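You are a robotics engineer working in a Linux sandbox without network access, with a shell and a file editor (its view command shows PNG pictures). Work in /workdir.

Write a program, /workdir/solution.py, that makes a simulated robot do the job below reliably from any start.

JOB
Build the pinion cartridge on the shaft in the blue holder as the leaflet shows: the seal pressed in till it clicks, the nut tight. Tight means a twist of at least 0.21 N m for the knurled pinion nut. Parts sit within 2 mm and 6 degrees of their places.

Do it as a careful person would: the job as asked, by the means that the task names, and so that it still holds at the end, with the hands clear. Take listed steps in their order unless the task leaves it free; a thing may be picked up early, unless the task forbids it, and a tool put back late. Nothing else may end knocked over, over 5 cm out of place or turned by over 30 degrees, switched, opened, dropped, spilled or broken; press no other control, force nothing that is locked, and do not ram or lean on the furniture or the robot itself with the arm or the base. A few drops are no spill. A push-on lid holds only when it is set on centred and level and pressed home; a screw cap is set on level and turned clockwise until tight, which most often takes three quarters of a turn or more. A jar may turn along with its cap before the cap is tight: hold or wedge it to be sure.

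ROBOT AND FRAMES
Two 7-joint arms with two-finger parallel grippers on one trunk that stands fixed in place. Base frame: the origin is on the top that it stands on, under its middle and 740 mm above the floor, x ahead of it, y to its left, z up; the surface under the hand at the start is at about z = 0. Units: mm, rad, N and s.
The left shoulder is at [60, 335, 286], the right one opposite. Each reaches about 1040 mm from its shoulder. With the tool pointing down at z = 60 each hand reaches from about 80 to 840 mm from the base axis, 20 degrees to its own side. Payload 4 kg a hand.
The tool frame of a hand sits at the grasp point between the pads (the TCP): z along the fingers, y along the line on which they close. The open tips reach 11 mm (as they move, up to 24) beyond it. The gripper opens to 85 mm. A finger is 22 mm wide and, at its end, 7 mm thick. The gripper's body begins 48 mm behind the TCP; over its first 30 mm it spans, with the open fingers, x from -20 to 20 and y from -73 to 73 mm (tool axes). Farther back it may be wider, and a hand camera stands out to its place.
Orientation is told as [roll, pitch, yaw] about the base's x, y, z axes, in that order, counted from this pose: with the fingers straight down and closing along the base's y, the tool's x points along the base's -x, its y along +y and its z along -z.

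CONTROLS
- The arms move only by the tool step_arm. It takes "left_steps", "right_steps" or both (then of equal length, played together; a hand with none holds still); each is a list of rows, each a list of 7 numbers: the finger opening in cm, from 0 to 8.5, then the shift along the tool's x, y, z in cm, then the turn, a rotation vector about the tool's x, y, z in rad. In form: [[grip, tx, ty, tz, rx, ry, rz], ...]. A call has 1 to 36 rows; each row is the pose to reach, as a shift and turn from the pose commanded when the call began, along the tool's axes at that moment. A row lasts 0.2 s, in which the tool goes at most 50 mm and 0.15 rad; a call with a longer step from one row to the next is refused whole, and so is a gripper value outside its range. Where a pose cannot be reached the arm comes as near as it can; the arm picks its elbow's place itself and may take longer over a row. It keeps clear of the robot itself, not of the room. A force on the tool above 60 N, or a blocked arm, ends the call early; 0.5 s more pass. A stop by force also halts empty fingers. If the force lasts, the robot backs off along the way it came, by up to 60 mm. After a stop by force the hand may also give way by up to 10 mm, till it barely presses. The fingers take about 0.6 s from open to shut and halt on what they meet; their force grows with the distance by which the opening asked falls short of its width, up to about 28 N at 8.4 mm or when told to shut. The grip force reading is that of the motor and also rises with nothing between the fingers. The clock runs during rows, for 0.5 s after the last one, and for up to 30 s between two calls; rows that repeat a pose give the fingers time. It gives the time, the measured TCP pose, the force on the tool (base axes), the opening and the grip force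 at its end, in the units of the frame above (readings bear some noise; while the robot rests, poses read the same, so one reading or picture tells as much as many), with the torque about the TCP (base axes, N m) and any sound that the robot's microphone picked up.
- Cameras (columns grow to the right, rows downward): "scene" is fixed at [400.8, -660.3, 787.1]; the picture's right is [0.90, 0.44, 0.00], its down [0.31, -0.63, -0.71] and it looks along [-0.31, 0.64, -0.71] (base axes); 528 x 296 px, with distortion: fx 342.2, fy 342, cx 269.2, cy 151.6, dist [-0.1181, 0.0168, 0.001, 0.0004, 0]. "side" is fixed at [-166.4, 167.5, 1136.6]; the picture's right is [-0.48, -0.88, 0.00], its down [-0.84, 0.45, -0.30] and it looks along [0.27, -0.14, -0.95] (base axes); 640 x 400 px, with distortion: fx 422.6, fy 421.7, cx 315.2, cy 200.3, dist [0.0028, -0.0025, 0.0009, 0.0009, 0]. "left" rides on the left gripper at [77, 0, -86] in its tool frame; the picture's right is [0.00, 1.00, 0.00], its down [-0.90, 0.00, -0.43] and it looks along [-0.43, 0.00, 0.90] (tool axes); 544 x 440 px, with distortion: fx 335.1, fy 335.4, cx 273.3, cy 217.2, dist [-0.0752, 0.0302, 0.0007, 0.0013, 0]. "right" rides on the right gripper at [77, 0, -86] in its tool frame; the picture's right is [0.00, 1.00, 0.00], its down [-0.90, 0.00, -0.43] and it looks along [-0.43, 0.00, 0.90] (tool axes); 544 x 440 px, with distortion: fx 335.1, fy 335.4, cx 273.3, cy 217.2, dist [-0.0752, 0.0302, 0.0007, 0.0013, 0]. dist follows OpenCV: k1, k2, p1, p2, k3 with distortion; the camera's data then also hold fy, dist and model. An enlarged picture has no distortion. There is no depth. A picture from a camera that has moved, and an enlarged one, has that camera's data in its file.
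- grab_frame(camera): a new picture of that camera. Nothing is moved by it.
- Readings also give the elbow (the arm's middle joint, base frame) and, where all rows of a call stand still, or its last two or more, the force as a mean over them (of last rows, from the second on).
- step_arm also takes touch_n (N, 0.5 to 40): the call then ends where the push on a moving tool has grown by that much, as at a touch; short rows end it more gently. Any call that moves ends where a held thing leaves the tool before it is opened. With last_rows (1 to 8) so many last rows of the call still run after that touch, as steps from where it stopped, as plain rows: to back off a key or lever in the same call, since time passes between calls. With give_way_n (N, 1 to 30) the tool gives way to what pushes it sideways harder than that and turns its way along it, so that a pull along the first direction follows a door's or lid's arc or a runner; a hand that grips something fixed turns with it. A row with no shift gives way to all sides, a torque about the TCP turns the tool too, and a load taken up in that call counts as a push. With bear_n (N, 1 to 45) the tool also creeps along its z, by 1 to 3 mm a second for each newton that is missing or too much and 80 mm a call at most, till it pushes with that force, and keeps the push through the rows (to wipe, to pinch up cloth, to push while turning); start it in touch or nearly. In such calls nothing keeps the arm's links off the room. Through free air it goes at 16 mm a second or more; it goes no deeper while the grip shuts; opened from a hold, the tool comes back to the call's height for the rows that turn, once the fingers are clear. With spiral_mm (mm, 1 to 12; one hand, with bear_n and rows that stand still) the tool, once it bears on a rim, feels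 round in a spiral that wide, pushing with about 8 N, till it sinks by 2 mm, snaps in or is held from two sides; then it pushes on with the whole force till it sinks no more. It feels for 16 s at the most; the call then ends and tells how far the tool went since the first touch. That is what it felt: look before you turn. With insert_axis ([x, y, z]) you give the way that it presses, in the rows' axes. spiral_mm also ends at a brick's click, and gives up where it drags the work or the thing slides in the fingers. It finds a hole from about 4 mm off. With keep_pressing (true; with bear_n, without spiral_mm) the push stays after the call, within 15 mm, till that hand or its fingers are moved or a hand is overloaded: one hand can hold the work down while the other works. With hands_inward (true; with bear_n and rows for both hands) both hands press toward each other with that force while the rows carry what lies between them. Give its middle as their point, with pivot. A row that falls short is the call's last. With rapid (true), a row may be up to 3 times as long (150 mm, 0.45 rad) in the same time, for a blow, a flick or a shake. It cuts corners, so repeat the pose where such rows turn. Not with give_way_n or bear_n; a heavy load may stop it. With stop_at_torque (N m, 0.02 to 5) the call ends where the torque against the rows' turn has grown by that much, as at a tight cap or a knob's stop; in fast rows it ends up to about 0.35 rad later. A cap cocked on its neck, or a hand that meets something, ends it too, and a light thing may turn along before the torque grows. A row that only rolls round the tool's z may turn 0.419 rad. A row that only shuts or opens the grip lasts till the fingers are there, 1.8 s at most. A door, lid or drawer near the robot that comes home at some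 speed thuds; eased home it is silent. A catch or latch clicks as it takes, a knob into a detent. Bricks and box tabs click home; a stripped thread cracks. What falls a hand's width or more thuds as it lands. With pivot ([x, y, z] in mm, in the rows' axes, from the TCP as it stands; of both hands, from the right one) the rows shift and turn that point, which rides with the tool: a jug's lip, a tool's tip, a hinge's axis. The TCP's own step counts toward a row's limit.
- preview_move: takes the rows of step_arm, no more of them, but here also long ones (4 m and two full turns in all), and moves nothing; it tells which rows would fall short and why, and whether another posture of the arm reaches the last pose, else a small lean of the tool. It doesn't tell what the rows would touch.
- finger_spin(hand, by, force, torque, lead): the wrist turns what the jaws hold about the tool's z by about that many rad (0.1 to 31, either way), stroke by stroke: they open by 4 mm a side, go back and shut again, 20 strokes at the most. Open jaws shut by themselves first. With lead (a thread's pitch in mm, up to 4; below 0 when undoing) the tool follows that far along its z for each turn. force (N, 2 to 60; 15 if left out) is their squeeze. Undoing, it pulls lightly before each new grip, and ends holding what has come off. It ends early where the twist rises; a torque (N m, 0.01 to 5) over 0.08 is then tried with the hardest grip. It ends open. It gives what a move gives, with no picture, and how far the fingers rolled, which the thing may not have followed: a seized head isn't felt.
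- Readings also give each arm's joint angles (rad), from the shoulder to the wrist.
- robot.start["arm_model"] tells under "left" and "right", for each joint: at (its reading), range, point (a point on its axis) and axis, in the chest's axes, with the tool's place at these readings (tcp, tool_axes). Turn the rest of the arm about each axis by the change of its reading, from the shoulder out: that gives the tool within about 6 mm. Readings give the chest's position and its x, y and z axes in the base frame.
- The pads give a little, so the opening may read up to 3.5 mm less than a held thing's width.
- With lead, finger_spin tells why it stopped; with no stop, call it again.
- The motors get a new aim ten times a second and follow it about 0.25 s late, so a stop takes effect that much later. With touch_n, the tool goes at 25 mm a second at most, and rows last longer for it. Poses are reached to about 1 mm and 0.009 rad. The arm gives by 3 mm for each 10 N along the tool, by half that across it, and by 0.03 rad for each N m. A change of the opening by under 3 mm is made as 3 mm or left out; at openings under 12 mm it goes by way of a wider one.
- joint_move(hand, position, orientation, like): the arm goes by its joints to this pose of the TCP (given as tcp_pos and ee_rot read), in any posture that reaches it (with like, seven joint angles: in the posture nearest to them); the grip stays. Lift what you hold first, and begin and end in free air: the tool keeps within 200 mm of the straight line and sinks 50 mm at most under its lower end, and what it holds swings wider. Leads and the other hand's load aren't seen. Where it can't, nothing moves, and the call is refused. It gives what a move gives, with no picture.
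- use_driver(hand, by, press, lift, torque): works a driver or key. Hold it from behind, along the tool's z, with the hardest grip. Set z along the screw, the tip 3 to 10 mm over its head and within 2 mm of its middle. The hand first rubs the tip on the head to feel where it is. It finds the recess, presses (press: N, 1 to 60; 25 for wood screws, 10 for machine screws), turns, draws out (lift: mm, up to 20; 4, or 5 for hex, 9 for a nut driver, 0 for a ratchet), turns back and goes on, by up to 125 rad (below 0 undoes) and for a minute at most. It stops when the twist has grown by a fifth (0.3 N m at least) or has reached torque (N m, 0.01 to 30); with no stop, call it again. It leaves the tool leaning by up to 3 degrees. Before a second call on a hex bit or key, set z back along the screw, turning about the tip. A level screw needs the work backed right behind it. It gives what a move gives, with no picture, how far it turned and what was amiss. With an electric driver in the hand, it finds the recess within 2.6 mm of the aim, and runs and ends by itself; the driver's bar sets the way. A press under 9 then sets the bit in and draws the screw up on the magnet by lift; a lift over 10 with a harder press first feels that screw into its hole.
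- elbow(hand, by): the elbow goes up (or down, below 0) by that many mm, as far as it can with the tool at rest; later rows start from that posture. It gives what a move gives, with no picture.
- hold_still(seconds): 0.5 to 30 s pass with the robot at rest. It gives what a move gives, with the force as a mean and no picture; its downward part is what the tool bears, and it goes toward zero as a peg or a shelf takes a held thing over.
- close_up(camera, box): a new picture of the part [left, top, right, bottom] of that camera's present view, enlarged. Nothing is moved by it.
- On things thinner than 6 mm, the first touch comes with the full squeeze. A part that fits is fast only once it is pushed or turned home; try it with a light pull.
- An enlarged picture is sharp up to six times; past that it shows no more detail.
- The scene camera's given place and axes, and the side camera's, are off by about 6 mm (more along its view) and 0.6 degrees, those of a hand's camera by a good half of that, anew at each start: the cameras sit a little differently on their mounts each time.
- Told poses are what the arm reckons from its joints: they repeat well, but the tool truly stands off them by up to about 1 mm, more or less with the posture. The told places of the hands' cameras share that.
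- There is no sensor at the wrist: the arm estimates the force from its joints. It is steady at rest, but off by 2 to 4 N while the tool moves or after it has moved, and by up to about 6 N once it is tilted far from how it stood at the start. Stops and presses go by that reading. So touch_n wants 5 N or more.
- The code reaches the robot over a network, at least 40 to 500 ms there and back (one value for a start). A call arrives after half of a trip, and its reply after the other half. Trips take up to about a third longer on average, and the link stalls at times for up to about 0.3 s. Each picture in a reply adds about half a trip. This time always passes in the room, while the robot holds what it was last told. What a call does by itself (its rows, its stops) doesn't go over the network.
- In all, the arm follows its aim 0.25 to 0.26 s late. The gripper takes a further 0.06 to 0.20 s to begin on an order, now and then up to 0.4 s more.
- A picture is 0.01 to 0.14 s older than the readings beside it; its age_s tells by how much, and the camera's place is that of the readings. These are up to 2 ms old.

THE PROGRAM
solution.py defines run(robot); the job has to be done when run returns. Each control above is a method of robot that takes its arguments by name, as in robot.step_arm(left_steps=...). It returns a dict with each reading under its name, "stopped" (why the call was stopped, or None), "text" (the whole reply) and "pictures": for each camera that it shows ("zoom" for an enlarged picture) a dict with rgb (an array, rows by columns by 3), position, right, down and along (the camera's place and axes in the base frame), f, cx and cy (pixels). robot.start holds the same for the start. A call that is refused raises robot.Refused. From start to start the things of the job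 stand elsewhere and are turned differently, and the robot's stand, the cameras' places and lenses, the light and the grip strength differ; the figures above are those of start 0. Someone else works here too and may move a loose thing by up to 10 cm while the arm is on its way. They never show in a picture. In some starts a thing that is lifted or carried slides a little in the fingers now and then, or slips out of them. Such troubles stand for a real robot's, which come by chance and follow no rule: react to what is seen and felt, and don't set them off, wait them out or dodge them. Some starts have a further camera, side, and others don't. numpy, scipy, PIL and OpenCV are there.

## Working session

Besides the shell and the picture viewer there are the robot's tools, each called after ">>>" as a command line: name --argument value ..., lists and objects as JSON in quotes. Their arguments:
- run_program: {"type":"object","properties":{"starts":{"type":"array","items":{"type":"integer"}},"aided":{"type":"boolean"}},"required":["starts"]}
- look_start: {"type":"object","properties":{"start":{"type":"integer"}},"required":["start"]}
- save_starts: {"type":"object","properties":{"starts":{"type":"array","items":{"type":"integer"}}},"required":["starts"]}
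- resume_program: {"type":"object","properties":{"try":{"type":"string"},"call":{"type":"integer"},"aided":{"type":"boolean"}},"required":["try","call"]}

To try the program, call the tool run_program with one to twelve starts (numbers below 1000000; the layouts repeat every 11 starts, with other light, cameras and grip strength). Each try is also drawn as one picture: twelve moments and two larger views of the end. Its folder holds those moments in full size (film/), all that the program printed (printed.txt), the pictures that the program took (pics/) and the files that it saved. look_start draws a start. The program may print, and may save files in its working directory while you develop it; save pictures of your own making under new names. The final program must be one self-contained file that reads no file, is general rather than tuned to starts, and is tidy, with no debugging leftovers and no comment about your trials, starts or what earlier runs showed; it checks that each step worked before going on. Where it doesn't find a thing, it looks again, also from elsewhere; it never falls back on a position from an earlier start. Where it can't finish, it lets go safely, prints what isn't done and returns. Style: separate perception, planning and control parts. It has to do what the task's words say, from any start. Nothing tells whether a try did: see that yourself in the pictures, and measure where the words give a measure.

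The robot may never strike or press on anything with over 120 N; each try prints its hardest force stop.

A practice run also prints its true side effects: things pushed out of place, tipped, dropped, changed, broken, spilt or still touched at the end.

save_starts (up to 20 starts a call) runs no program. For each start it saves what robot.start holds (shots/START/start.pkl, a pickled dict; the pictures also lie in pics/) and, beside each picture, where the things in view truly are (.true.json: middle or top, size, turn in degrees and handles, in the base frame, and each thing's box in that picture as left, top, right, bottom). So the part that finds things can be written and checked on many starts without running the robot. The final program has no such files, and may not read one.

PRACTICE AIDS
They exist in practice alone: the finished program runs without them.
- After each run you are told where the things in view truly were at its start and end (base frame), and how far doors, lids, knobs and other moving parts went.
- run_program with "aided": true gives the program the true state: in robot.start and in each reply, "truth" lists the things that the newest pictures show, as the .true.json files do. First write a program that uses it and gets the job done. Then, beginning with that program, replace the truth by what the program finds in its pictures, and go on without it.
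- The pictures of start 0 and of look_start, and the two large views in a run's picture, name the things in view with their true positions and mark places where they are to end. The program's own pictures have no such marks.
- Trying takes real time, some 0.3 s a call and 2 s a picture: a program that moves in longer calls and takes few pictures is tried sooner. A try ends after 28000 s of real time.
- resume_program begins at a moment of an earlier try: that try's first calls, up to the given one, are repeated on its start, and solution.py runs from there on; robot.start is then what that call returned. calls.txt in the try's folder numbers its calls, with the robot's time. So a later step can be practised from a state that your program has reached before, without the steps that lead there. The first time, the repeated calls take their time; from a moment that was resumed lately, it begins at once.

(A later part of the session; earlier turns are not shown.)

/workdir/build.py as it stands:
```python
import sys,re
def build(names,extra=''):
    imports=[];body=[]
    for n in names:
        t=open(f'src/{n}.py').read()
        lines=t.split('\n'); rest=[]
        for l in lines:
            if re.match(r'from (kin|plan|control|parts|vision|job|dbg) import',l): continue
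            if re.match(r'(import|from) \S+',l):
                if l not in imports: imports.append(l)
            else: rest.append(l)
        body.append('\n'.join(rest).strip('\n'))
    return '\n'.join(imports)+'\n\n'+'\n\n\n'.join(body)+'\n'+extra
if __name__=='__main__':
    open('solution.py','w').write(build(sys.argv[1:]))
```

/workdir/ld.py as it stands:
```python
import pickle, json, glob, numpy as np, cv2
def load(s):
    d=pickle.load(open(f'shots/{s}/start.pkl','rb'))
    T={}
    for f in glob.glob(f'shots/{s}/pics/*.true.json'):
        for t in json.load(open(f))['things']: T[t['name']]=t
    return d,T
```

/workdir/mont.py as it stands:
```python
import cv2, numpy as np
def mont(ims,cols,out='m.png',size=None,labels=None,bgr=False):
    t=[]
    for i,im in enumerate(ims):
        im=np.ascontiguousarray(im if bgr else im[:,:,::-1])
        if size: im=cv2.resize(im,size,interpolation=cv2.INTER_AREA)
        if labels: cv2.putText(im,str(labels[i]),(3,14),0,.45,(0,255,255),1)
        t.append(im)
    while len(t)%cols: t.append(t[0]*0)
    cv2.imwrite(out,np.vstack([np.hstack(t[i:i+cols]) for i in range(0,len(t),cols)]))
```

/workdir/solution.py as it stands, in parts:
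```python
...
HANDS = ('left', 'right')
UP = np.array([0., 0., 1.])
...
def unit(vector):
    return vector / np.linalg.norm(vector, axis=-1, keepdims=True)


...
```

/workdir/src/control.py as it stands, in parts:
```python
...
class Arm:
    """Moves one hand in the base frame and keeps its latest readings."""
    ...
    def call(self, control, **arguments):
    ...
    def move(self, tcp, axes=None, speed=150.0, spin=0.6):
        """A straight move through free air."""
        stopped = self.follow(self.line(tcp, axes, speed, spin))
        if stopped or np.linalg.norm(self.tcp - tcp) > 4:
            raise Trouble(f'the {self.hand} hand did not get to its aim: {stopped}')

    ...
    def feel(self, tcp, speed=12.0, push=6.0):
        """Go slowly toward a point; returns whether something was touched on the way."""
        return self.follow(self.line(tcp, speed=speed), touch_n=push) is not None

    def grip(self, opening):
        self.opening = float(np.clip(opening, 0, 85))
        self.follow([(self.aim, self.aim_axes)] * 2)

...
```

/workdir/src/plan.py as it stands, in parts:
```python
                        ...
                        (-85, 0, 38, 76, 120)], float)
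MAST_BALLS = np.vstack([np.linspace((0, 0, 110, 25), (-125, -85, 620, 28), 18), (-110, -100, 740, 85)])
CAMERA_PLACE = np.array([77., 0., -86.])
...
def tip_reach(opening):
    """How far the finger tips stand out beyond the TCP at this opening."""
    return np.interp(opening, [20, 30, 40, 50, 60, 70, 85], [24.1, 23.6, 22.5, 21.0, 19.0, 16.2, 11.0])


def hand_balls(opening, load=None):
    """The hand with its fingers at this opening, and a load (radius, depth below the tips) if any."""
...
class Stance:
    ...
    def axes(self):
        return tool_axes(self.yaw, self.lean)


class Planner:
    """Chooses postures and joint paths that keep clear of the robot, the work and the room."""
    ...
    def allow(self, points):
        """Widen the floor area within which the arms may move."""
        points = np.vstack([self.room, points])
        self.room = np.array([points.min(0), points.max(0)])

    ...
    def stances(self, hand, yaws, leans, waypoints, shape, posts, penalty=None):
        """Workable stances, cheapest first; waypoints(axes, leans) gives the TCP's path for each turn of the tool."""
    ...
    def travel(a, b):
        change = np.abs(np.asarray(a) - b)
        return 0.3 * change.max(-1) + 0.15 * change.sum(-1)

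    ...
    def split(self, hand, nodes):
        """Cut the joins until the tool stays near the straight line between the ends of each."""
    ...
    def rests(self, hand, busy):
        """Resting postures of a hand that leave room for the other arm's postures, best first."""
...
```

View /workdir/start0/pics/000_scene.png

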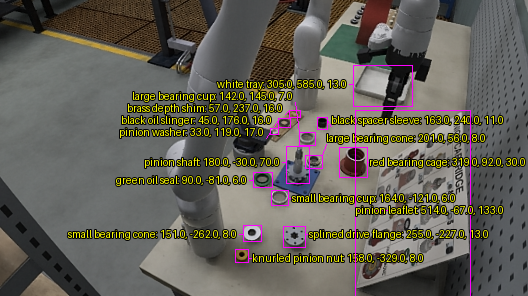

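```bash
cd /workdir && python3 -c "
from ld import *
for s in range(11):
    d,T=load(s)
    print('L',s, 'left',d['left_tcp_pos'],'right',d['right_tcp_pos'])
    print('   ','; '.join('%s %s y%s'%(n,t['centre'],t.get('yaw')) for n,t in T.items()))
d,T=load(0)
for t in T.values(): print(t)
"; ls runs/*; ls runs/007_start0/pics
```

```text
L 0 left [394.7, 487.4, 374.7] right [376.9, 5.2, 326.8]
    brass depth shim [57.0, 237.0, 16.0] y-101.0; large bearing cone [201.0, 56.0, 8.0] y-56.0; large bearing cup [142.0, 145.0, 7.0] y-68.0; black spacer sleeve [163.0, 240.0, 11.0] y-126.0; red bearing cage [319.0, 92.0, 30.0] y-87.0; small bearing cup [164.0, -121.0, 6.0] y-93.0; small bearing cone [151.0, -262.0, 8.0] y-102.0; black oil slinger [45.0, 176.0, 16.0] y-101.0; splined drive flange [255.0, -227.0, 13.0] y-62.0; pinion washer [33.0, 119.0, 17.0] y-101.0; green oil seal [90.0, -81.0, 6.0] y-75.0; knurled pinion nut [158.0, -329.0, 8.0] y-62.0; pinion leaflet [514.0, -67.0, 133.0] y-84.0; pinion shaft [180.0, -30.0, 70.0] y-90.0; white tray [305.0, 585.0, 13.0] y-90.0
L 1 left [457.7, -44.2, 369.0] right [445.6, -463.6, 284.2]
    large bearing cone [146.0, -348.0, 8.0] y-88.0; large bearing cup [232.0, -185.0, 7.0] y-84.0; black spacer sleeve [232.0, -91.0, 11.0] y-122.0; red bearing cage [251.0, -283.0, 30.0] y-67.0; small bearing cup [211.0, -522.0, 6.0] y-83.0; small bearing cone [124.0, -670.0, 8.0] y-90.0; black oil slinger [49.0, -170.0, 16.0] y-75.0; splined drive flange [265.0, -608.0, 13.0] y-117.0; green oil seal [57.0, -519.0, 6.0] y-118.0; knurled pinion nut [4.0, -652.0, 8.0] y-91.0; pinion leaflet [506.0, -463.0, 133.0] y-83.0; pinion shaft [180.0, -430.0, 70.0] y-90.0
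L 2 left [369.2, -70.8, 356.7] right [492.1, -520.2, 279.7]
    brass depth shim [223.0, -292.0, 16.0] y81.0; large bearing cone [250.0, -22.0, 8.0] y69.0; large bearing cup [138.0, -144.0, 7.0] y74.0; black spacer sleeve [52.0, -219.0, 11.0] y116.0; red bearing cage [-5.0, -131.0, 30.0] y99.0; small bearing cup [113.0, 74.0, 6.0] y93.0; small bearing cone [163.0, 234.0, 8.0] y112.0; black oil slinger [233.0, -230.0, 16.0] y81.0; splined drive flange [-16.0, 129.0, 13.0] y100.0; pinion washer [241.0, -173.0, 17.0] y81.0; green oil seal [222.0, 143.0, 6.0] y98.0; knurled pinion nut [315.0, 121.0, 8.0] y66.0; pinion shaft [120.0, -20.0, 70.0] y90.0; shim board [233.0, -230.0, 8.0] y81.0
L 3 left [537.2, 81.3, 297.1] right [394.3, -372.9, 318.8]
    brass depth shim [315.0, -193.0, 16.0] y83.0; large bearing cone [323.0, 5.0, 8.0] y78.0; large bearing cup [90.0, -76.0, 7.0] y118.0; black spacer sleeve [147.0, -293.0, 11.0] y117.0; red bearing cage [101.0, -188.0, 30.0] y96.0; small bearing cup [202.0, 110.0, 6.0] y106.0; small bearing cone [124.0, 195.0, 8.0] y96.0; black oil slinger [323.0, -131.0, 16.0] y83.0; splined drive flange [9.0, 193.0, 13.0] y113.0; pinion washer [330.0, -74.0, 17.0] y83.0; green oil seal [285.0, 208.0, 6.0] y95.0; knurled pinion nut [283.0, 274.0, 8.0] y104.0; shim board [323.0, -131.0, 8.0] y83.0
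L 4 left [450.6, -88.8, 326.4] right [352.4, -518.6, 348.5]
    brass depth shim [57.0, -105.0, 16.0] y-88.0; large bearing cone [140.0, -233.0, 8.0] y-102.0; large bearing cup [246.0, -100.0, 7.0] y-108.0; black spacer sleeve [271.0, 12.0, 11.0] y-52.0; red bearing cage [242.0, -213.0, 30.0] y-89.0; small bearing cup [246.0, -426.0, 6.0] y-59.0; small bearing cone [140.0, -547.0, 8.0] y-82.0; black oil slinger [59.0, -167.0, 16.0] y-88.0; splined drive flange [228.0, -523.0, 13.0] y-82.0; pinion washer [61.0, -225.0, 17.0] y-88.0; green oil seal [62.0, -436.0, 6.0] y-59.0; knurled pinion nut [11.0, -598.0, 8.0] y-126.0; pinion leaflet [458.0, -408.0, 133.0] y-77.0; pinion shaft [180.0, -330.0, 70.0] y-90.0
L 5 left [364.5, 94.6, 353.1] right [453.0, -300.1, 344.6]
    brass depth shim [246.0, -166.0, 16.0] y101.0; large bearing cone [261.0, 38.0, 8.0] y51.0; large bearing cup [21.0, -220.0, 7.0] y99.0; black spacer sleeve [185.0, -234.0, 11.0] y84.0; red bearing cage [-6.0, -107.0, 30.0] y86.0; small bearing cup [164.0, 153.0, 6.0] y103.0; small bearing cone [170.0, 279.0, 8.0] y115.0; black oil slinger [234.0, -106.0, 16.0] y101.0; splined drive flange [47.0, 208.0, 13.0] y121.0; pinion washer [224.0, -49.0, 17.0] y101.0; green oil seal [270.0, 138.0, 6.0] y110.0; knurled pinion nut [263.0, 318.0, 8.0] y83.0; pinion shaft [120.0, 30.0, 70.0] y90.0; shim board [234.0, -106.0, 8.0] y101.0
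L 6 left [459.7, 15.5, 375.8] right [424.5, -453.5, 299.8]
    brass depth shim [274.0, -258.0, 16.0] y82.0; large bearing cone [175.0, -83.0, 8.0] y83.0; large bearing cup [193.0, -181.0, 7.0] y99.0; black spacer sleeve [12.0, -257.0, 11.0] y80.0; red bearing cage [58.0, -151.0, 30.0] y73.0; small bearing cup [236.0, 33.0, 6.0] y104.0; small bearing cone [165.0, 270.0, 8.0] y104.0; black oil slinger [283.0, -196.0, 16.0] y82.0; splined drive flange [75.0, 185.0, 13.0] y90.0; pinion washer [291.0, -139.0, 17.0] y82.0; green oil seal [188.0, 194.0, 6.0] y86.0; knurled pinion nut [152.0, 333.0, 8.0] y86.0; shim board [283.0, -196.0, 8.0] y82.0
L 7 left [460.2, -8.6, 364.0] right [417.1, -626.1, 274.4]
    brass depth shim [341.0, -322.0, 16.0] y87.0; large bearing cone [269.0, -73.0, 8.0] y72.0; large bearing cup [169.0, -187.0, 7.0] y71.0; black spacer sleeve [198.0, -349.0, 11.0] y126.0; red bearing cage [56.0, -189.0, 30.0] y70.0; small bearing cup [154.0, 67.0, 6.0] y63.0; small bearing cone [75.0, 228.0, 8.0] y95.0; black oil slinger [345.0, -260.0, 16.0] y87.0; splined drive flange [40.0, 129.0, 13.0] y77.0; pinion washer [349.0, -202.0, 17.0] y87.0; green oil seal [273.0, 104.0, 6.0] y109.0; knurled pinion nut [198.0, 291.0, 8.0] y92.0; pinion shaft [170.0, -20.0, 70.0] y90.0
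L 8 left [452.6, 80.1, 367.8] right [470.3, -272.6, 329.1]
    brass depth shim [294.0, -203.0, 16.0] y86.0; large bearing cone [284.0, 15.0, 8.0] y93.0; large bearing cup [185.0, -135.0, 7.0] y78.0; black spacer sleeve [277.0, -264.0, 11.0] y100.0; red bearing cage [20.0, -148.0, 30.0] y107.0; small bearing cup [113.0, 160.0, 6.0] y115.0; small bearing cone [181.0, 285.0, 8.0] y121.0; black oil slinger [298.0, -142.0, 16.0] y86.0; splined drive flange [14.0, 99.0, 13.0] y56.0; pinion washer [302.0, -84.0, 17.0] y86.0; green oil seal [231.0, 89.0, 6.0] y88.0; knurled pinion nut [315.0, 205.0, 8.0] y98.0; shim board [298.0, -142.0, 8.0] y86.0
L 9 left [456.9, -51.4, 362.5] right [383.9, -495.7, 306.1]
    brass depth shim [266.0, -231.0, 16.0] y76.0; large bearing cone [169.0, -152.0, 8.0] y120.0; large bearing cup [31.0, -109.0, 7.0] y89.0; black spacer sleeve [170.0, -234.0, 11.0] y68.0; red bearing cage [26.0, -227.0, 30.0] y92.0; small bearing cup [235.0, 0.0, 6.0] y102.0; small bearing cone [55.0, 201.0, 8.0] y99.0; black oil slinger [281.0, -171.0, 16.0] y76.0; splined drive flange [13.0, 117.0, 13.0] y118.0; pinion washer [294.0, -114.0, 17.0] y76.0; green oil seal [254.0, 167.0, 6.0] y104.0; knurled pinion nut [175.0, 161.0, 8.0] y93.0; shim board [281.0, -171.0, 8.0] y76.0
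L 10 left [543.1, -22.0, 296.7] right [419.1, -438.5, 300.0]
    brass depth shim [319.0, -270.0, 16.0] y73.0; large bearing cone [190.0, -173.0, 8.0] y84.0; large bearing cup [225.0, -259.0, 7.0] y89.0; black spacer sleeve [316.0, -349.0, 11.0] y84.0; red bearing cage [43.0, -132.0, 30.0] y74.0; small bearing cup [171.0, 142.0, 6.0] y92.0; small bearing cone [85.0, 226.0, 8.0] y60.0; black oil slinger [336.0, -211.0, 16.0] y73.0; splined drive flange [21.0, 126.0, 13.0] y103.0; pinion washer [353.0, -155.0, 17.0] y73.0; green oil seal [341.0, 76.0, 6.0] y108.0; knurled pinion nut [271.0, 236.0, 8.0] y65.0; shim board [336.0, -211.0, 8.0] y73.0
{'name': 'brass depth shim', 'centre': [57.0, 237.0, 16.0], 'size': [38.0, 38.0, 1.0], 'yaw': -101.0, 'tilt': 0, 'foot_top_z': [15.0, 16.0]}
{'name': 'large bearing cone', 'centre': [201.0, 56.0, 8.0], 'size': [50.0, 50.0, 16.0], 'yaw': -56.0, 'tilt': 0, 'foot_top_z': [0.0, 16.0]}
{'name': 'large bearing cup', 'centre': [142.0, 145.0, 7.0], 'size': [52.0, 52.0, 13.0], 'yaw': -68.0, 'tilt': 0, 'foot_top_z': [0.0, 13.0]}
{'name': 'black spacer sleeve', 'centre': [163.0, 240.0, 11.0], 'size': [33.0, 33.0, 22.0], 'yaw': -126.0, 'tilt': 0, 'foot_top_z': [0.0, 22.0]}
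{'name': 'red bearing cage', 'centre': [319.0, 92.0, 30.0], 'size': [82.0, 82.0, 59.0], 'yaw': -87.0, 'tilt': 0, 'foot_top_z': [0.0, 59.0], 'box': [-2, 67, 1, 90]}
{'name': 'small bearing cup', 'centre': [164.0, -121.0, 6.0], 'size': [47.0, 47.0, 12.0], 'yaw': -93.0, 'tilt': 0, 'foot_top_z': [0.0, 12.0]}
{'name': 'small bearing cone', 'centre': [151.0, -262.0, 8.0], 'size': [45.0, 45.0, 15.0], 'yaw': -102.0, 'tilt': 0, 'foot_top_z': [0.0, 15.0]}
{'name': 'black oil slinger', 'centre': [45.0, 176.0, 16.0], 'size': [42.0, 42.0, 2.0], 'yaw': -101.0, 'tilt': 0, 'foot_top_z': [15.0, 17.0]}
{'name': 'splined drive flange', 'centre': [255.0, -227.0, 13.0], 'size': [56.0, 56.0, 25.0], 'yaw': -62.0, 'tilt': 0, 'foot_top_z': [0.0, 25.0]}
{'name': 'pinion washer', 'centre': [33.0, 119.0, 17.0], 'size': [30.0, 30.0, 3.0], 'yaw': -101.0, 'tilt': 0, 'foot_top_z': [15.0, 18.0]}
{'name': 'green oil seal', 'centre': [90.0, -81.0, 6.0], 'size': [56.0, 56.0, 12.0], 'yaw': -75.0, 'tilt': 0, 'foot_top_z': [0.0, 13.0]}
{'name': 'knurled pinion nut', 'centre': [158.0, -329.0, 8.0], 'size': [32.0, 32.0, 16.0], 'yaw': -62.0, 'tilt': 0, 'foot_top_z': [0.0, 16.0]}
{'name': 'pinion leaflet', 'centre': [514.0, -67.0, 133.0], 'size': [420.0, 193.0, 265.0], 'yaw': -84.0, 'tilt': 0, 'foot_top_z': [0.0, 265.0], 'box': [-3, 129, 67, 256]}
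{'name': 'pinion shaft', 'centre': [180.0, -30.0, 70.0], 'size': [68.0, 66.0, 124.0], 'yaw': -90.0, 'tilt': 0, 'foot_top_z': [8.0, 132.0]}
{'name': 'white tray', 'centre': [305.0, 585.0, 13.0], 'size': [200.0, 200.0, 25.0], 'yaw': -90.0, 'tilt': 0, 'foot_top_z': [0.0, 25.0], 'box': [269, -10, 451, 136]}
runs/002_start0:
calls.txt
film
film.png
pics
printed.txt
solution.py

runs/003_start0:
calls.txt
film
film.png
pics
printed.txt
solution.py

runs/004_start0:
calls.txt
film
film.png
pics
printed.txt
solution.py

runs/005_start0:
calls.txt
film
film.png
pics
printed.txt
solution.py

runs/007_start0:
calls.txt
film
film.png
geo1.pkl
pics
printed.txt
solution.py

runs/008_start0:
calls.txt
film
film.png
log.txt
pics
printed.txt
solution.py
000_left.json
000_left.png
000_right.json
000_right.png
000_scene.json
000_scene.png
000_side.json
000_side.png
004_zoom.json
004_zoom.png
005_zoom.json
005_zoom.png
006_zoom.json
006_zoom.png
008_zoom.json
008_zoom.png
010_zoom.json
010_zoom.png
013_zoom.json
013_zoom.png
016_zoom.json
016_zoom.png
019_zoom.json
019_zoom.png
021_zoom.json
021_zoom.png
025_zoom.json
025_zoom.png
027_zoom.json
027_zoom.png
035_zoom.json
035_zoom.png
038_zoom.json
038_zoom.png
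041_zoom.json
041_zoom.png
044_zoom.json
044_zoom.png
048_zoom.json
048_zoom.png
051_zoom.json
051_zoom.png
054_zoom.json
054_zoom.png
057_zoom.json
057_zoom.png
060_zoom.json
060_zoom.png
062_zoom.json
062_zoom.png
```

```bash
cd /workdir && python3 -c "
import pickle
from mont import *
o=pickle.load(open('runs/007_start0/geo1.pkl','rb'))
print(list(o.keys()))
mont([p['rgb'] for p in o.values()],5,size=(360,292),labels=[str(k) for k in o])
"
```

```text
[('shafttop', 75), ('shaftmid', 75), ('shaftlow', 75), ('shaftabove', 10), ('small bearing cup', 10), ('green oil seal', 10), ('green oil seal', 55), ('splined drive flange', 10), ('splined drive flange', 55), ('small bearing cone', 55), ('knurled pinion nut', 55), ('large bearing cone', 10), ('large bearing cone', 55), ('large bearing cup', 10), ('black spacer sleeve', 55), ('brass depth shim', 55), ('black oil slinger', 55), ('pinion washer', 10), ('pinion washer', 55), ('red bearing cage', 10), ('red bearing cage', 55)]
```

View /workdir/m.png

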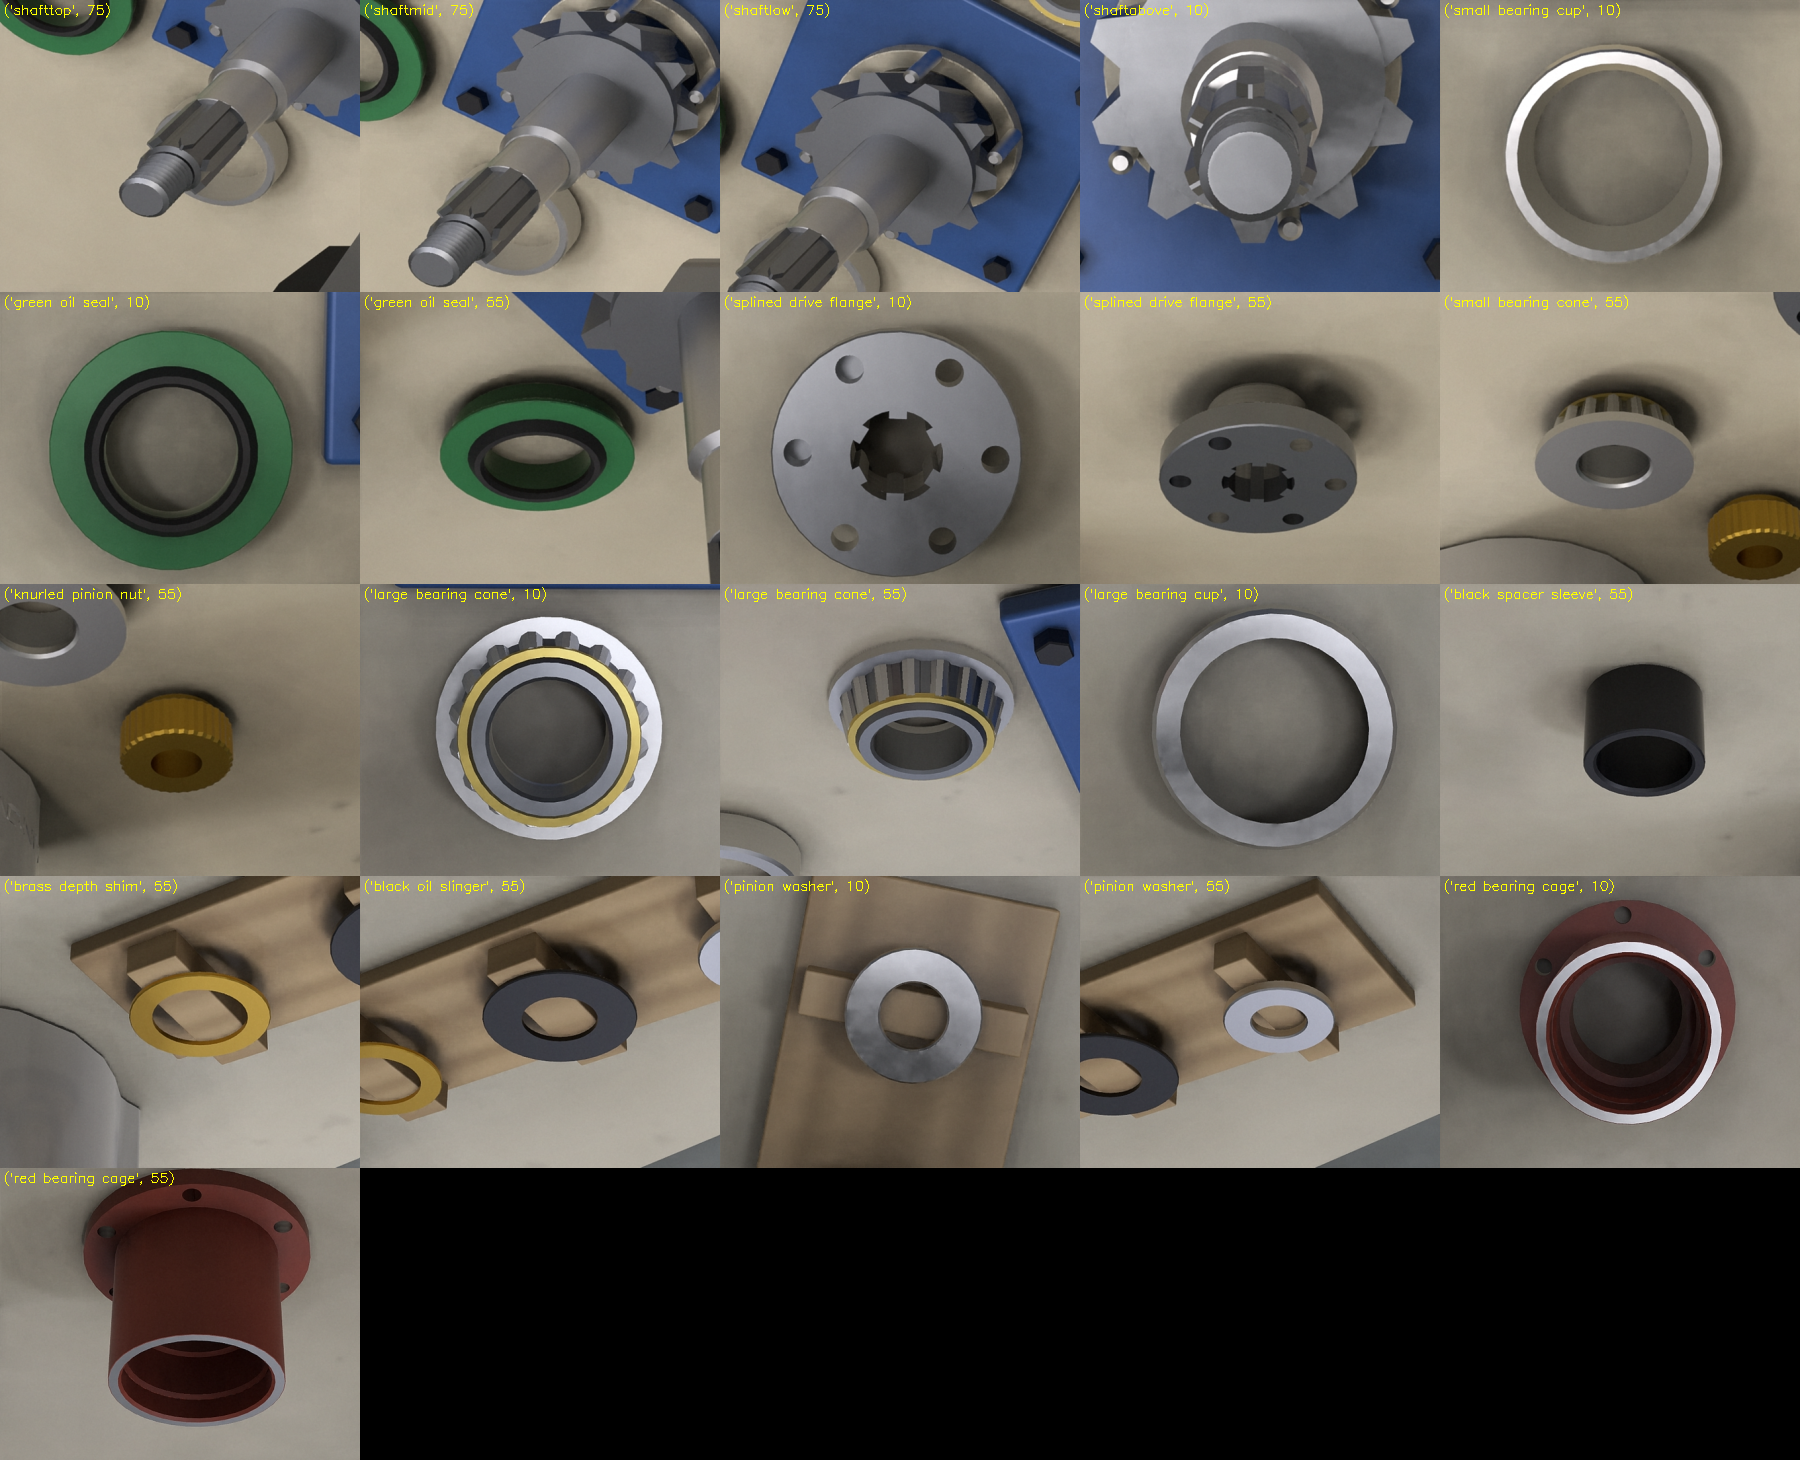

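```bash
cd /workdir && python3 - <<'E'
import re
t=open('src/plan.py').read()
t=t.replace("MAST_BALLS = np.vstack([np.linspace((0, 0, 110, 25), (-125, -85, 620, 28), 18), (-110, -100, 740, 85)])",
"MAST_BALLS = np.vstack([np.linspace((0, 0, 110, 27), (-161, 0, 715, 30), 20), (-114, 0, 818, 95)])")
open('src/plan.py','w').write(t)
E
cat > src/dbg.py <<'E'
import pickle
import time
from control import *
LOG = open('log.txt', 'a', buffering=1)


def log(*a):
    print(*[np.round(x, 2).tolist() if isinstance(x, np.ndarray) else (round(float(x), 3) if isinstance(x, (float, np.floating)) else x) for x in a], file=LOG)


class Spy:
    """Logs every call."""
    def __init__(self, robot):
        self.r, self.start, self.Refused, self.truth, self.n, self.last = robot, robot.start, robot.Refused, {}, 0, robot.start
        self.note(robot.start)
        self.tag = ''

    def note(self, r):
        for t in r.get('truth') or []:
            self.truth[t['name']] = t

    def __getattr__(self, name):
        def f(**k):
            self.n += 1
            try:
                r = getattr(self.r, name)(**k)
            except self.Refused as e:
                log(self.n, name, 'REFUSED', e)
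                raise
            self.note(r)
            if 'left_tcp_pos' in r:
                self.last = r
                h = k.get('hand') or ('left' if 'left_steps' in k else 'right')
                o = {a: b for a, b in k.items() if not a.endswith('_steps') and a not in ('hand', 'position', 'orientation', 'like')}
                snd = [l for l in r['text'].split('\n') if not re.match(r'(left|right|time_s|chest|truth)', l)]
                log('  ', self.n, name, h, o or '', 't', r['time_s'], r[h + '_tcp_pos'], r[h + '_ee_rot'], 'F', r[h + '_ft_force'], 'M', r[h + '_moment'], 'w', r[h + '_gripper_width'], r[h + '_grip_force'], ' | '.join(snd)[:400])
            else:
                for cam, p in r.get('pictures', {}).items():
                    p = dict(p, tag=self.tag, camera=k['camera'], truth=r.get('truth'), reading={a: b for a, b in self.last.items() if a.startswith(('left', 'right', 'time'))})
                    p['rgb'] = None
                    pickle.dump(p, open(f'v{self.n:03d}.pkl', 'wb'))
                    log('  ', self.n, name, k, self.tag)
            return r
        return f
E
sed -i 's/^import time$/import time\nimport re/' src/dbg.py
cat > src/exp1.py <<'E'
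from dbg import *
# name, radius, height, lowest pad corner above the part's foot, seat height
P = [('brass depth shim', 19, 1, -2.5, 40), ('large bearing cone', 25, 16, 1.3, 41), ('large bearing cup', 26, 13, 3, 45),
     ('black spacer sleeve', 16.5, 22, 8, 57), ('red bearing cage', 29.5, 59, 38, 45), ('small bearing cup', 23.5, 12, 6, 80),
     ('small bearing cone', 22.5, 15, 10, 79), ('black oil slinger', 21, 2, -1.5, 94), ('green oil seal', 28, 13, 6, 96),
     ('splined drive flange', 28, 25, 17, 96), ('pinion washer', 15, 3, -1, 121), ('knurled pinion nut', 16, 16, 4, 124)]


def hold_offset(axes, leans, width, low):
    """TCP relative to the foot of the part."""
    d = np.clip(2.0 / np.maximum(np.abs(np.tan(leans)), 1e-6), 4, 11 * np.cos(leans))
    s = np.where(leans >= 0, 1., -1.)
    flat = unit(axes[:, :, 0] * [1, 1, 0])
    return low * UP - (s * d)[:, None] * flat + s[:, None] * 11 * axes[:, :, 0] - tip_reach(width) * axes[:, :, 2]


def run(robot):
    robot = Spy(robot)
    pl = Planner(robot.start)
    arms = {h: Arm(robot, pl, h) for h in HANDS}
    T = robot.truth
    sx = np.array(T['pinion shaft']['centre'][:2] + [0.])
    where = {n: np.array(T[n]['centre'][:2] + [T[n]['foot_top_z'][0]]) for n, *_ in P}
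    pl.tower = np.array([(*sx[:2], 12, 0, 142), (*sx[:2], 43, 0, 112), (*sx[:2], 70, 0, 15)])
    xs = [w[0] for w in where.values()]
    pl.strip = np.array([min(xs) - 70, max(xs) + 70])
    pl.allow(sx[:2] + [[-330, -420], [330, 420]])
    for i, (name, r, h, low, seat) in list(enumerate(P))[FIRST:LAST]:
        log('=====', name)
        pl.things = np.array([(*where[n][:2], (41 if 'cage' in n else rr), 0, where[n][2] + hh) for n, rr, hh, *_ in P[i + 1:]]).reshape(-1, 5)
        foot = where[name]
        opening = min(2 * r + 14, 85)
        yaws = np.radians(np.arange(-180, 180, 15))
        if foot[2] > 10:
            yaws = np.radians(T[name]['yaw'] + 90 + np.array([0, 180, -15, 15, 165, 195]))
        best = None
        t0 = time.process_time()
        for hand in HANDS:
            def pick(axes, leans):
                return foot + hold_offset(axes, leans, 2 * r, low)[:, None] + np.array([70, 30, 0])[:, None] * UP

            def place(axes, leans):
                return sx + hold_offset(axes, leans, 2 * r, low)[:, None] + np.array([150, 110, max(seat, 62)])[:, None] * UP
            a = pl.stances(hand, yaws, [LEAN], pick, hand_balls(opening), np.vstack([pl.things, pl.tower]))
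            b = pl.stances(hand, np.radians(np.arange(-180, 180, 15)), [LEAN], place, hand_balls(opening), pl.things)
            for s in a[:30]:
                for u in b[:30]:
                    c = s.cost + u.cost + 0.5 * pl.travel(s.postures[0], u.postures[0]) + 0.3 * pl.travel(s.postures[0], pl.posture[hand])
                    if best is None or c < best[0]:
                        best = (c, s, u)
        c, s, u = best
        log('plan', s.hand, c, np.degrees([s.yaw, u.yaw]), s.postures[0], u.postures[0], time.process_time() - t0)
        arm, idle = arms[s.hand], arms[HANDS[s.hand == 'left']]
        for q in pl.rests(idle.hand, np.vstack([s.postures, u.postures, np.linspace(s.postures[0], u.postures[0], 5)])):
            try:
                idle.travel(q)
                break
            except Trouble as e:
                log('rest', e)
        others = pl.things
        pl.things = np.vstack([others, (*foot[:2], r, 0, foot[2] + h)])
        arm.travel(s.postures[0])
        pl.things = others
        arm.grip(opening)
        robot.tag = 'hover ' + name
        robot.grab_frame(camera=arm.hand)
        arm.move(s.points[1])
        arm.move(s.points[2] + 6 * UP)
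        arm.feel(s.points[2])
        arm.grip(2 * r - 10)
        arm.move(s.points[0])
        robot.tag = 'lifted ' + name
        robot.grab_frame(camera=arm.hand)
        log('truth', T[name])
        arm.load = (41 if 'cage' in name else r, max(low, 0))
        arm.travel(u.postures[0])
        side = unit(u.axes[:, 0] * [1, 1, 0])
        arm.move(u.points[0] - (r + 8) * side - 10 * UP)
        robot.tag = 'align ' + name
        robot.grab_frame(camera=arm.hand)
        robot.close_up(camera=arm.hand, box=[150, 150, 400, 352])
        log('truth', T[name])
        arm.move(u.points[0] - 10 * UP)
        robot.close_up(camera=arm.hand, box=[150, 150, 400, 352])
        goal = u.points[0] + (seat - 2 - 150) * UP
        goal[2] = max(goal[2], 87)
        arm.feel(goal, speed=20)
        robot.tag = 'down ' + name
        robot.grab_frame(camera=arm.hand)
        log('truth', T[name])
        arm.grip(opening)
        arm.load = None
        arm.move(u.points[0] + 10 * UP)
        robot.tag = 'after ' + name
        robot.grab_frame(camera=arm.hand)
        log('truth', T[name])
FIRST, LAST, LEAN = 0, 9, 0.0
E
python3 build.py kin plan control dbg exp1 && python3 -c "import ast;ast.parse(open('solution.py').read())"
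```

```text
(no output)
```

>>> run_program --starts '[0]' --aided true

```text
start 0: the program crashed; ended at 0 s after 0 calls; force stops 0; side effects: none; picture: runs/009_start0/film.png
truly, at the start (base frame, mm): brass depth shim middle [57.0, 237.0, 16.0], turned -101.0 degrees; large bearing cone middle [201.0, 56.0, 8.0], turned -56.0 degrees; large bearing cup middle [142.0, 145.0, 7.0], turned -68.0 degrees; black spacer sleeve middle [163.0, 240.0, 11.0], turned -126.0 degrees; red bearing cage middle [319.0, 92.0, 30.0], turned -87.0 degrees; small bearing cup middle [164.0, -121.0, 6.0], turned -93.0 degrees; small bearing cone middle [151.0, -262.0, 8.0], turned -102.0 degrees; black oil slinger middle [45.0, 176.0, 16.0], turned -101.0 degrees; splined drive flange middle [255.0, -227.0, 13.0], turned -62.0 degrees; pinion washer middle [33.0, 119.0, 17.0], turned -101.0 degrees; green oil seal middle [90.0, -81.0, 6.0], turned -75.0 degrees; knurled pinion nut middle [158.0, -329.0, 8.0], turned -62.0 degrees; pinion leaflet middle [514.0, -67.0, 133.0], turned -84.0 degrees; pinion shaft middle [180.0, -30.0, 70.0], turned -90.0 degrees; white tray middle [305.0, 585.0, 13.0], turned -90.0 degrees
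truly, at the end (base frame, mm): brass depth shim middle [57.0, 237.0, 16.0], turned -101.0 degrees; large bearing cone middle [201.0, 56.0, 8.0], turned -56.0 degrees; large bearing cup middle [142.0, 145.0, 7.0], turned -68.0 degrees; black spacer sleeve middle [163.0, 240.0, 11.0], turned -126.0 degrees; red bearing cage middle [319.0, 92.0, 30.0], turned -87.0 degrees; small bearing cup middle [164.0, -121.0, 6.0], turned -93.0 degrees; small bearing cone middle [151.0, -262.0, 8.0], turned -102.0 degrees; black oil slinger middle [45.0, 176.0, 16.0], turned -101.0 degrees; splined drive flange middle [255.0, -227.0, 13.0], turned -62.0 degrees; pinion washer middle [33.0, 119.0, 17.0], turned -101.0 degrees; green oil seal middle [90.0, -81.0, 6.0], turned -75.0 degrees; knurled pinion nut middle [158.0, -329.0, 8.0], turned -62.0 degrees; pinion leaflet middle [514.0, -67.0, 133.0], turned -84.0 degrees; pinion shaft middle [180.0, -30.0, 70.0], turned -90.0 degrees; white tray middle [305.0, 585.0, 13.0], turned -90.0 degrees
Traceback (most recent call last):
  File "solution.py", line 540, in run
    c, s, u = best
    ^^^^^^^
TypeError: cannot unpack non-iterable NoneType object
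```

```bash
cd /workdir && cat > t6.py <<'E'
import sys; sys.path.insert(0,'src')
from ld import *; from plan import *; import time
d,T=load(0); pl=Planner(d)
print(pl.room)
sx=np.array([180,-30,0.]); pl.strip=np.array([-37,389.]); pl.allow(sx[:2] + [[-330, -420], [330, 420]])
print(pl.room)
for hand in HANDS:
  for foot in ([57,237,15],[180,-30,100]):
    f=lambda axes,leans: np.array(foot)+0*axes[:,None,:,0]+np.array([90,50,22])[:,None]*UP
    t=time.time(); a=pl.stances(hand,np.radians(np.arange(-180,180,15)),[0.],f,hand_balls(52),NO_POSTS)
    print(hand,foot,len(a),time.time()-t,[(round(np.degrees(s.yaw)),round(s.cost,1)) for s in a[:10]])
E
python3 t6.py
```

```text
[[ -60.         -450.        ]
 [ 489.39351826  591.67071781]]
[[-150.         -450.        ]
 [ 510.          591.67071781]]
left [57, 237, 15] 0 0.00038743019104003906 []
left [180, -30, 100] 341 0.06651663780212402 [(-180, np.float64(0.0)), (-165, np.float64(0.0)), (-150, np.float64(0.0)), (-135, np.float64(0.0)), (165, np.float64(0.0)), (150, np.float64(0.0)), (-30, np.float64(0.0)), (45, np.float64(0.0)), (105, np.float64(0.0)), (60, np.float64(0.0))]
right [57, 237, 15] 0 0.02173638343811035 []
right [180, -30, 100] 338 0.05863642692565918 [(120, np.float64(0.1)), (105, np.float64(0.1)), (135, np.float64(0.1)), (90, np.float64(0.1)), (150, np.float64(0.1)), (165, np.float64(0.1)), (-180, np.float64(0.1)), (45, np.float64(0.1)), (-165, np.float64(0.1)), (30, np.float64(0.1))]
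```

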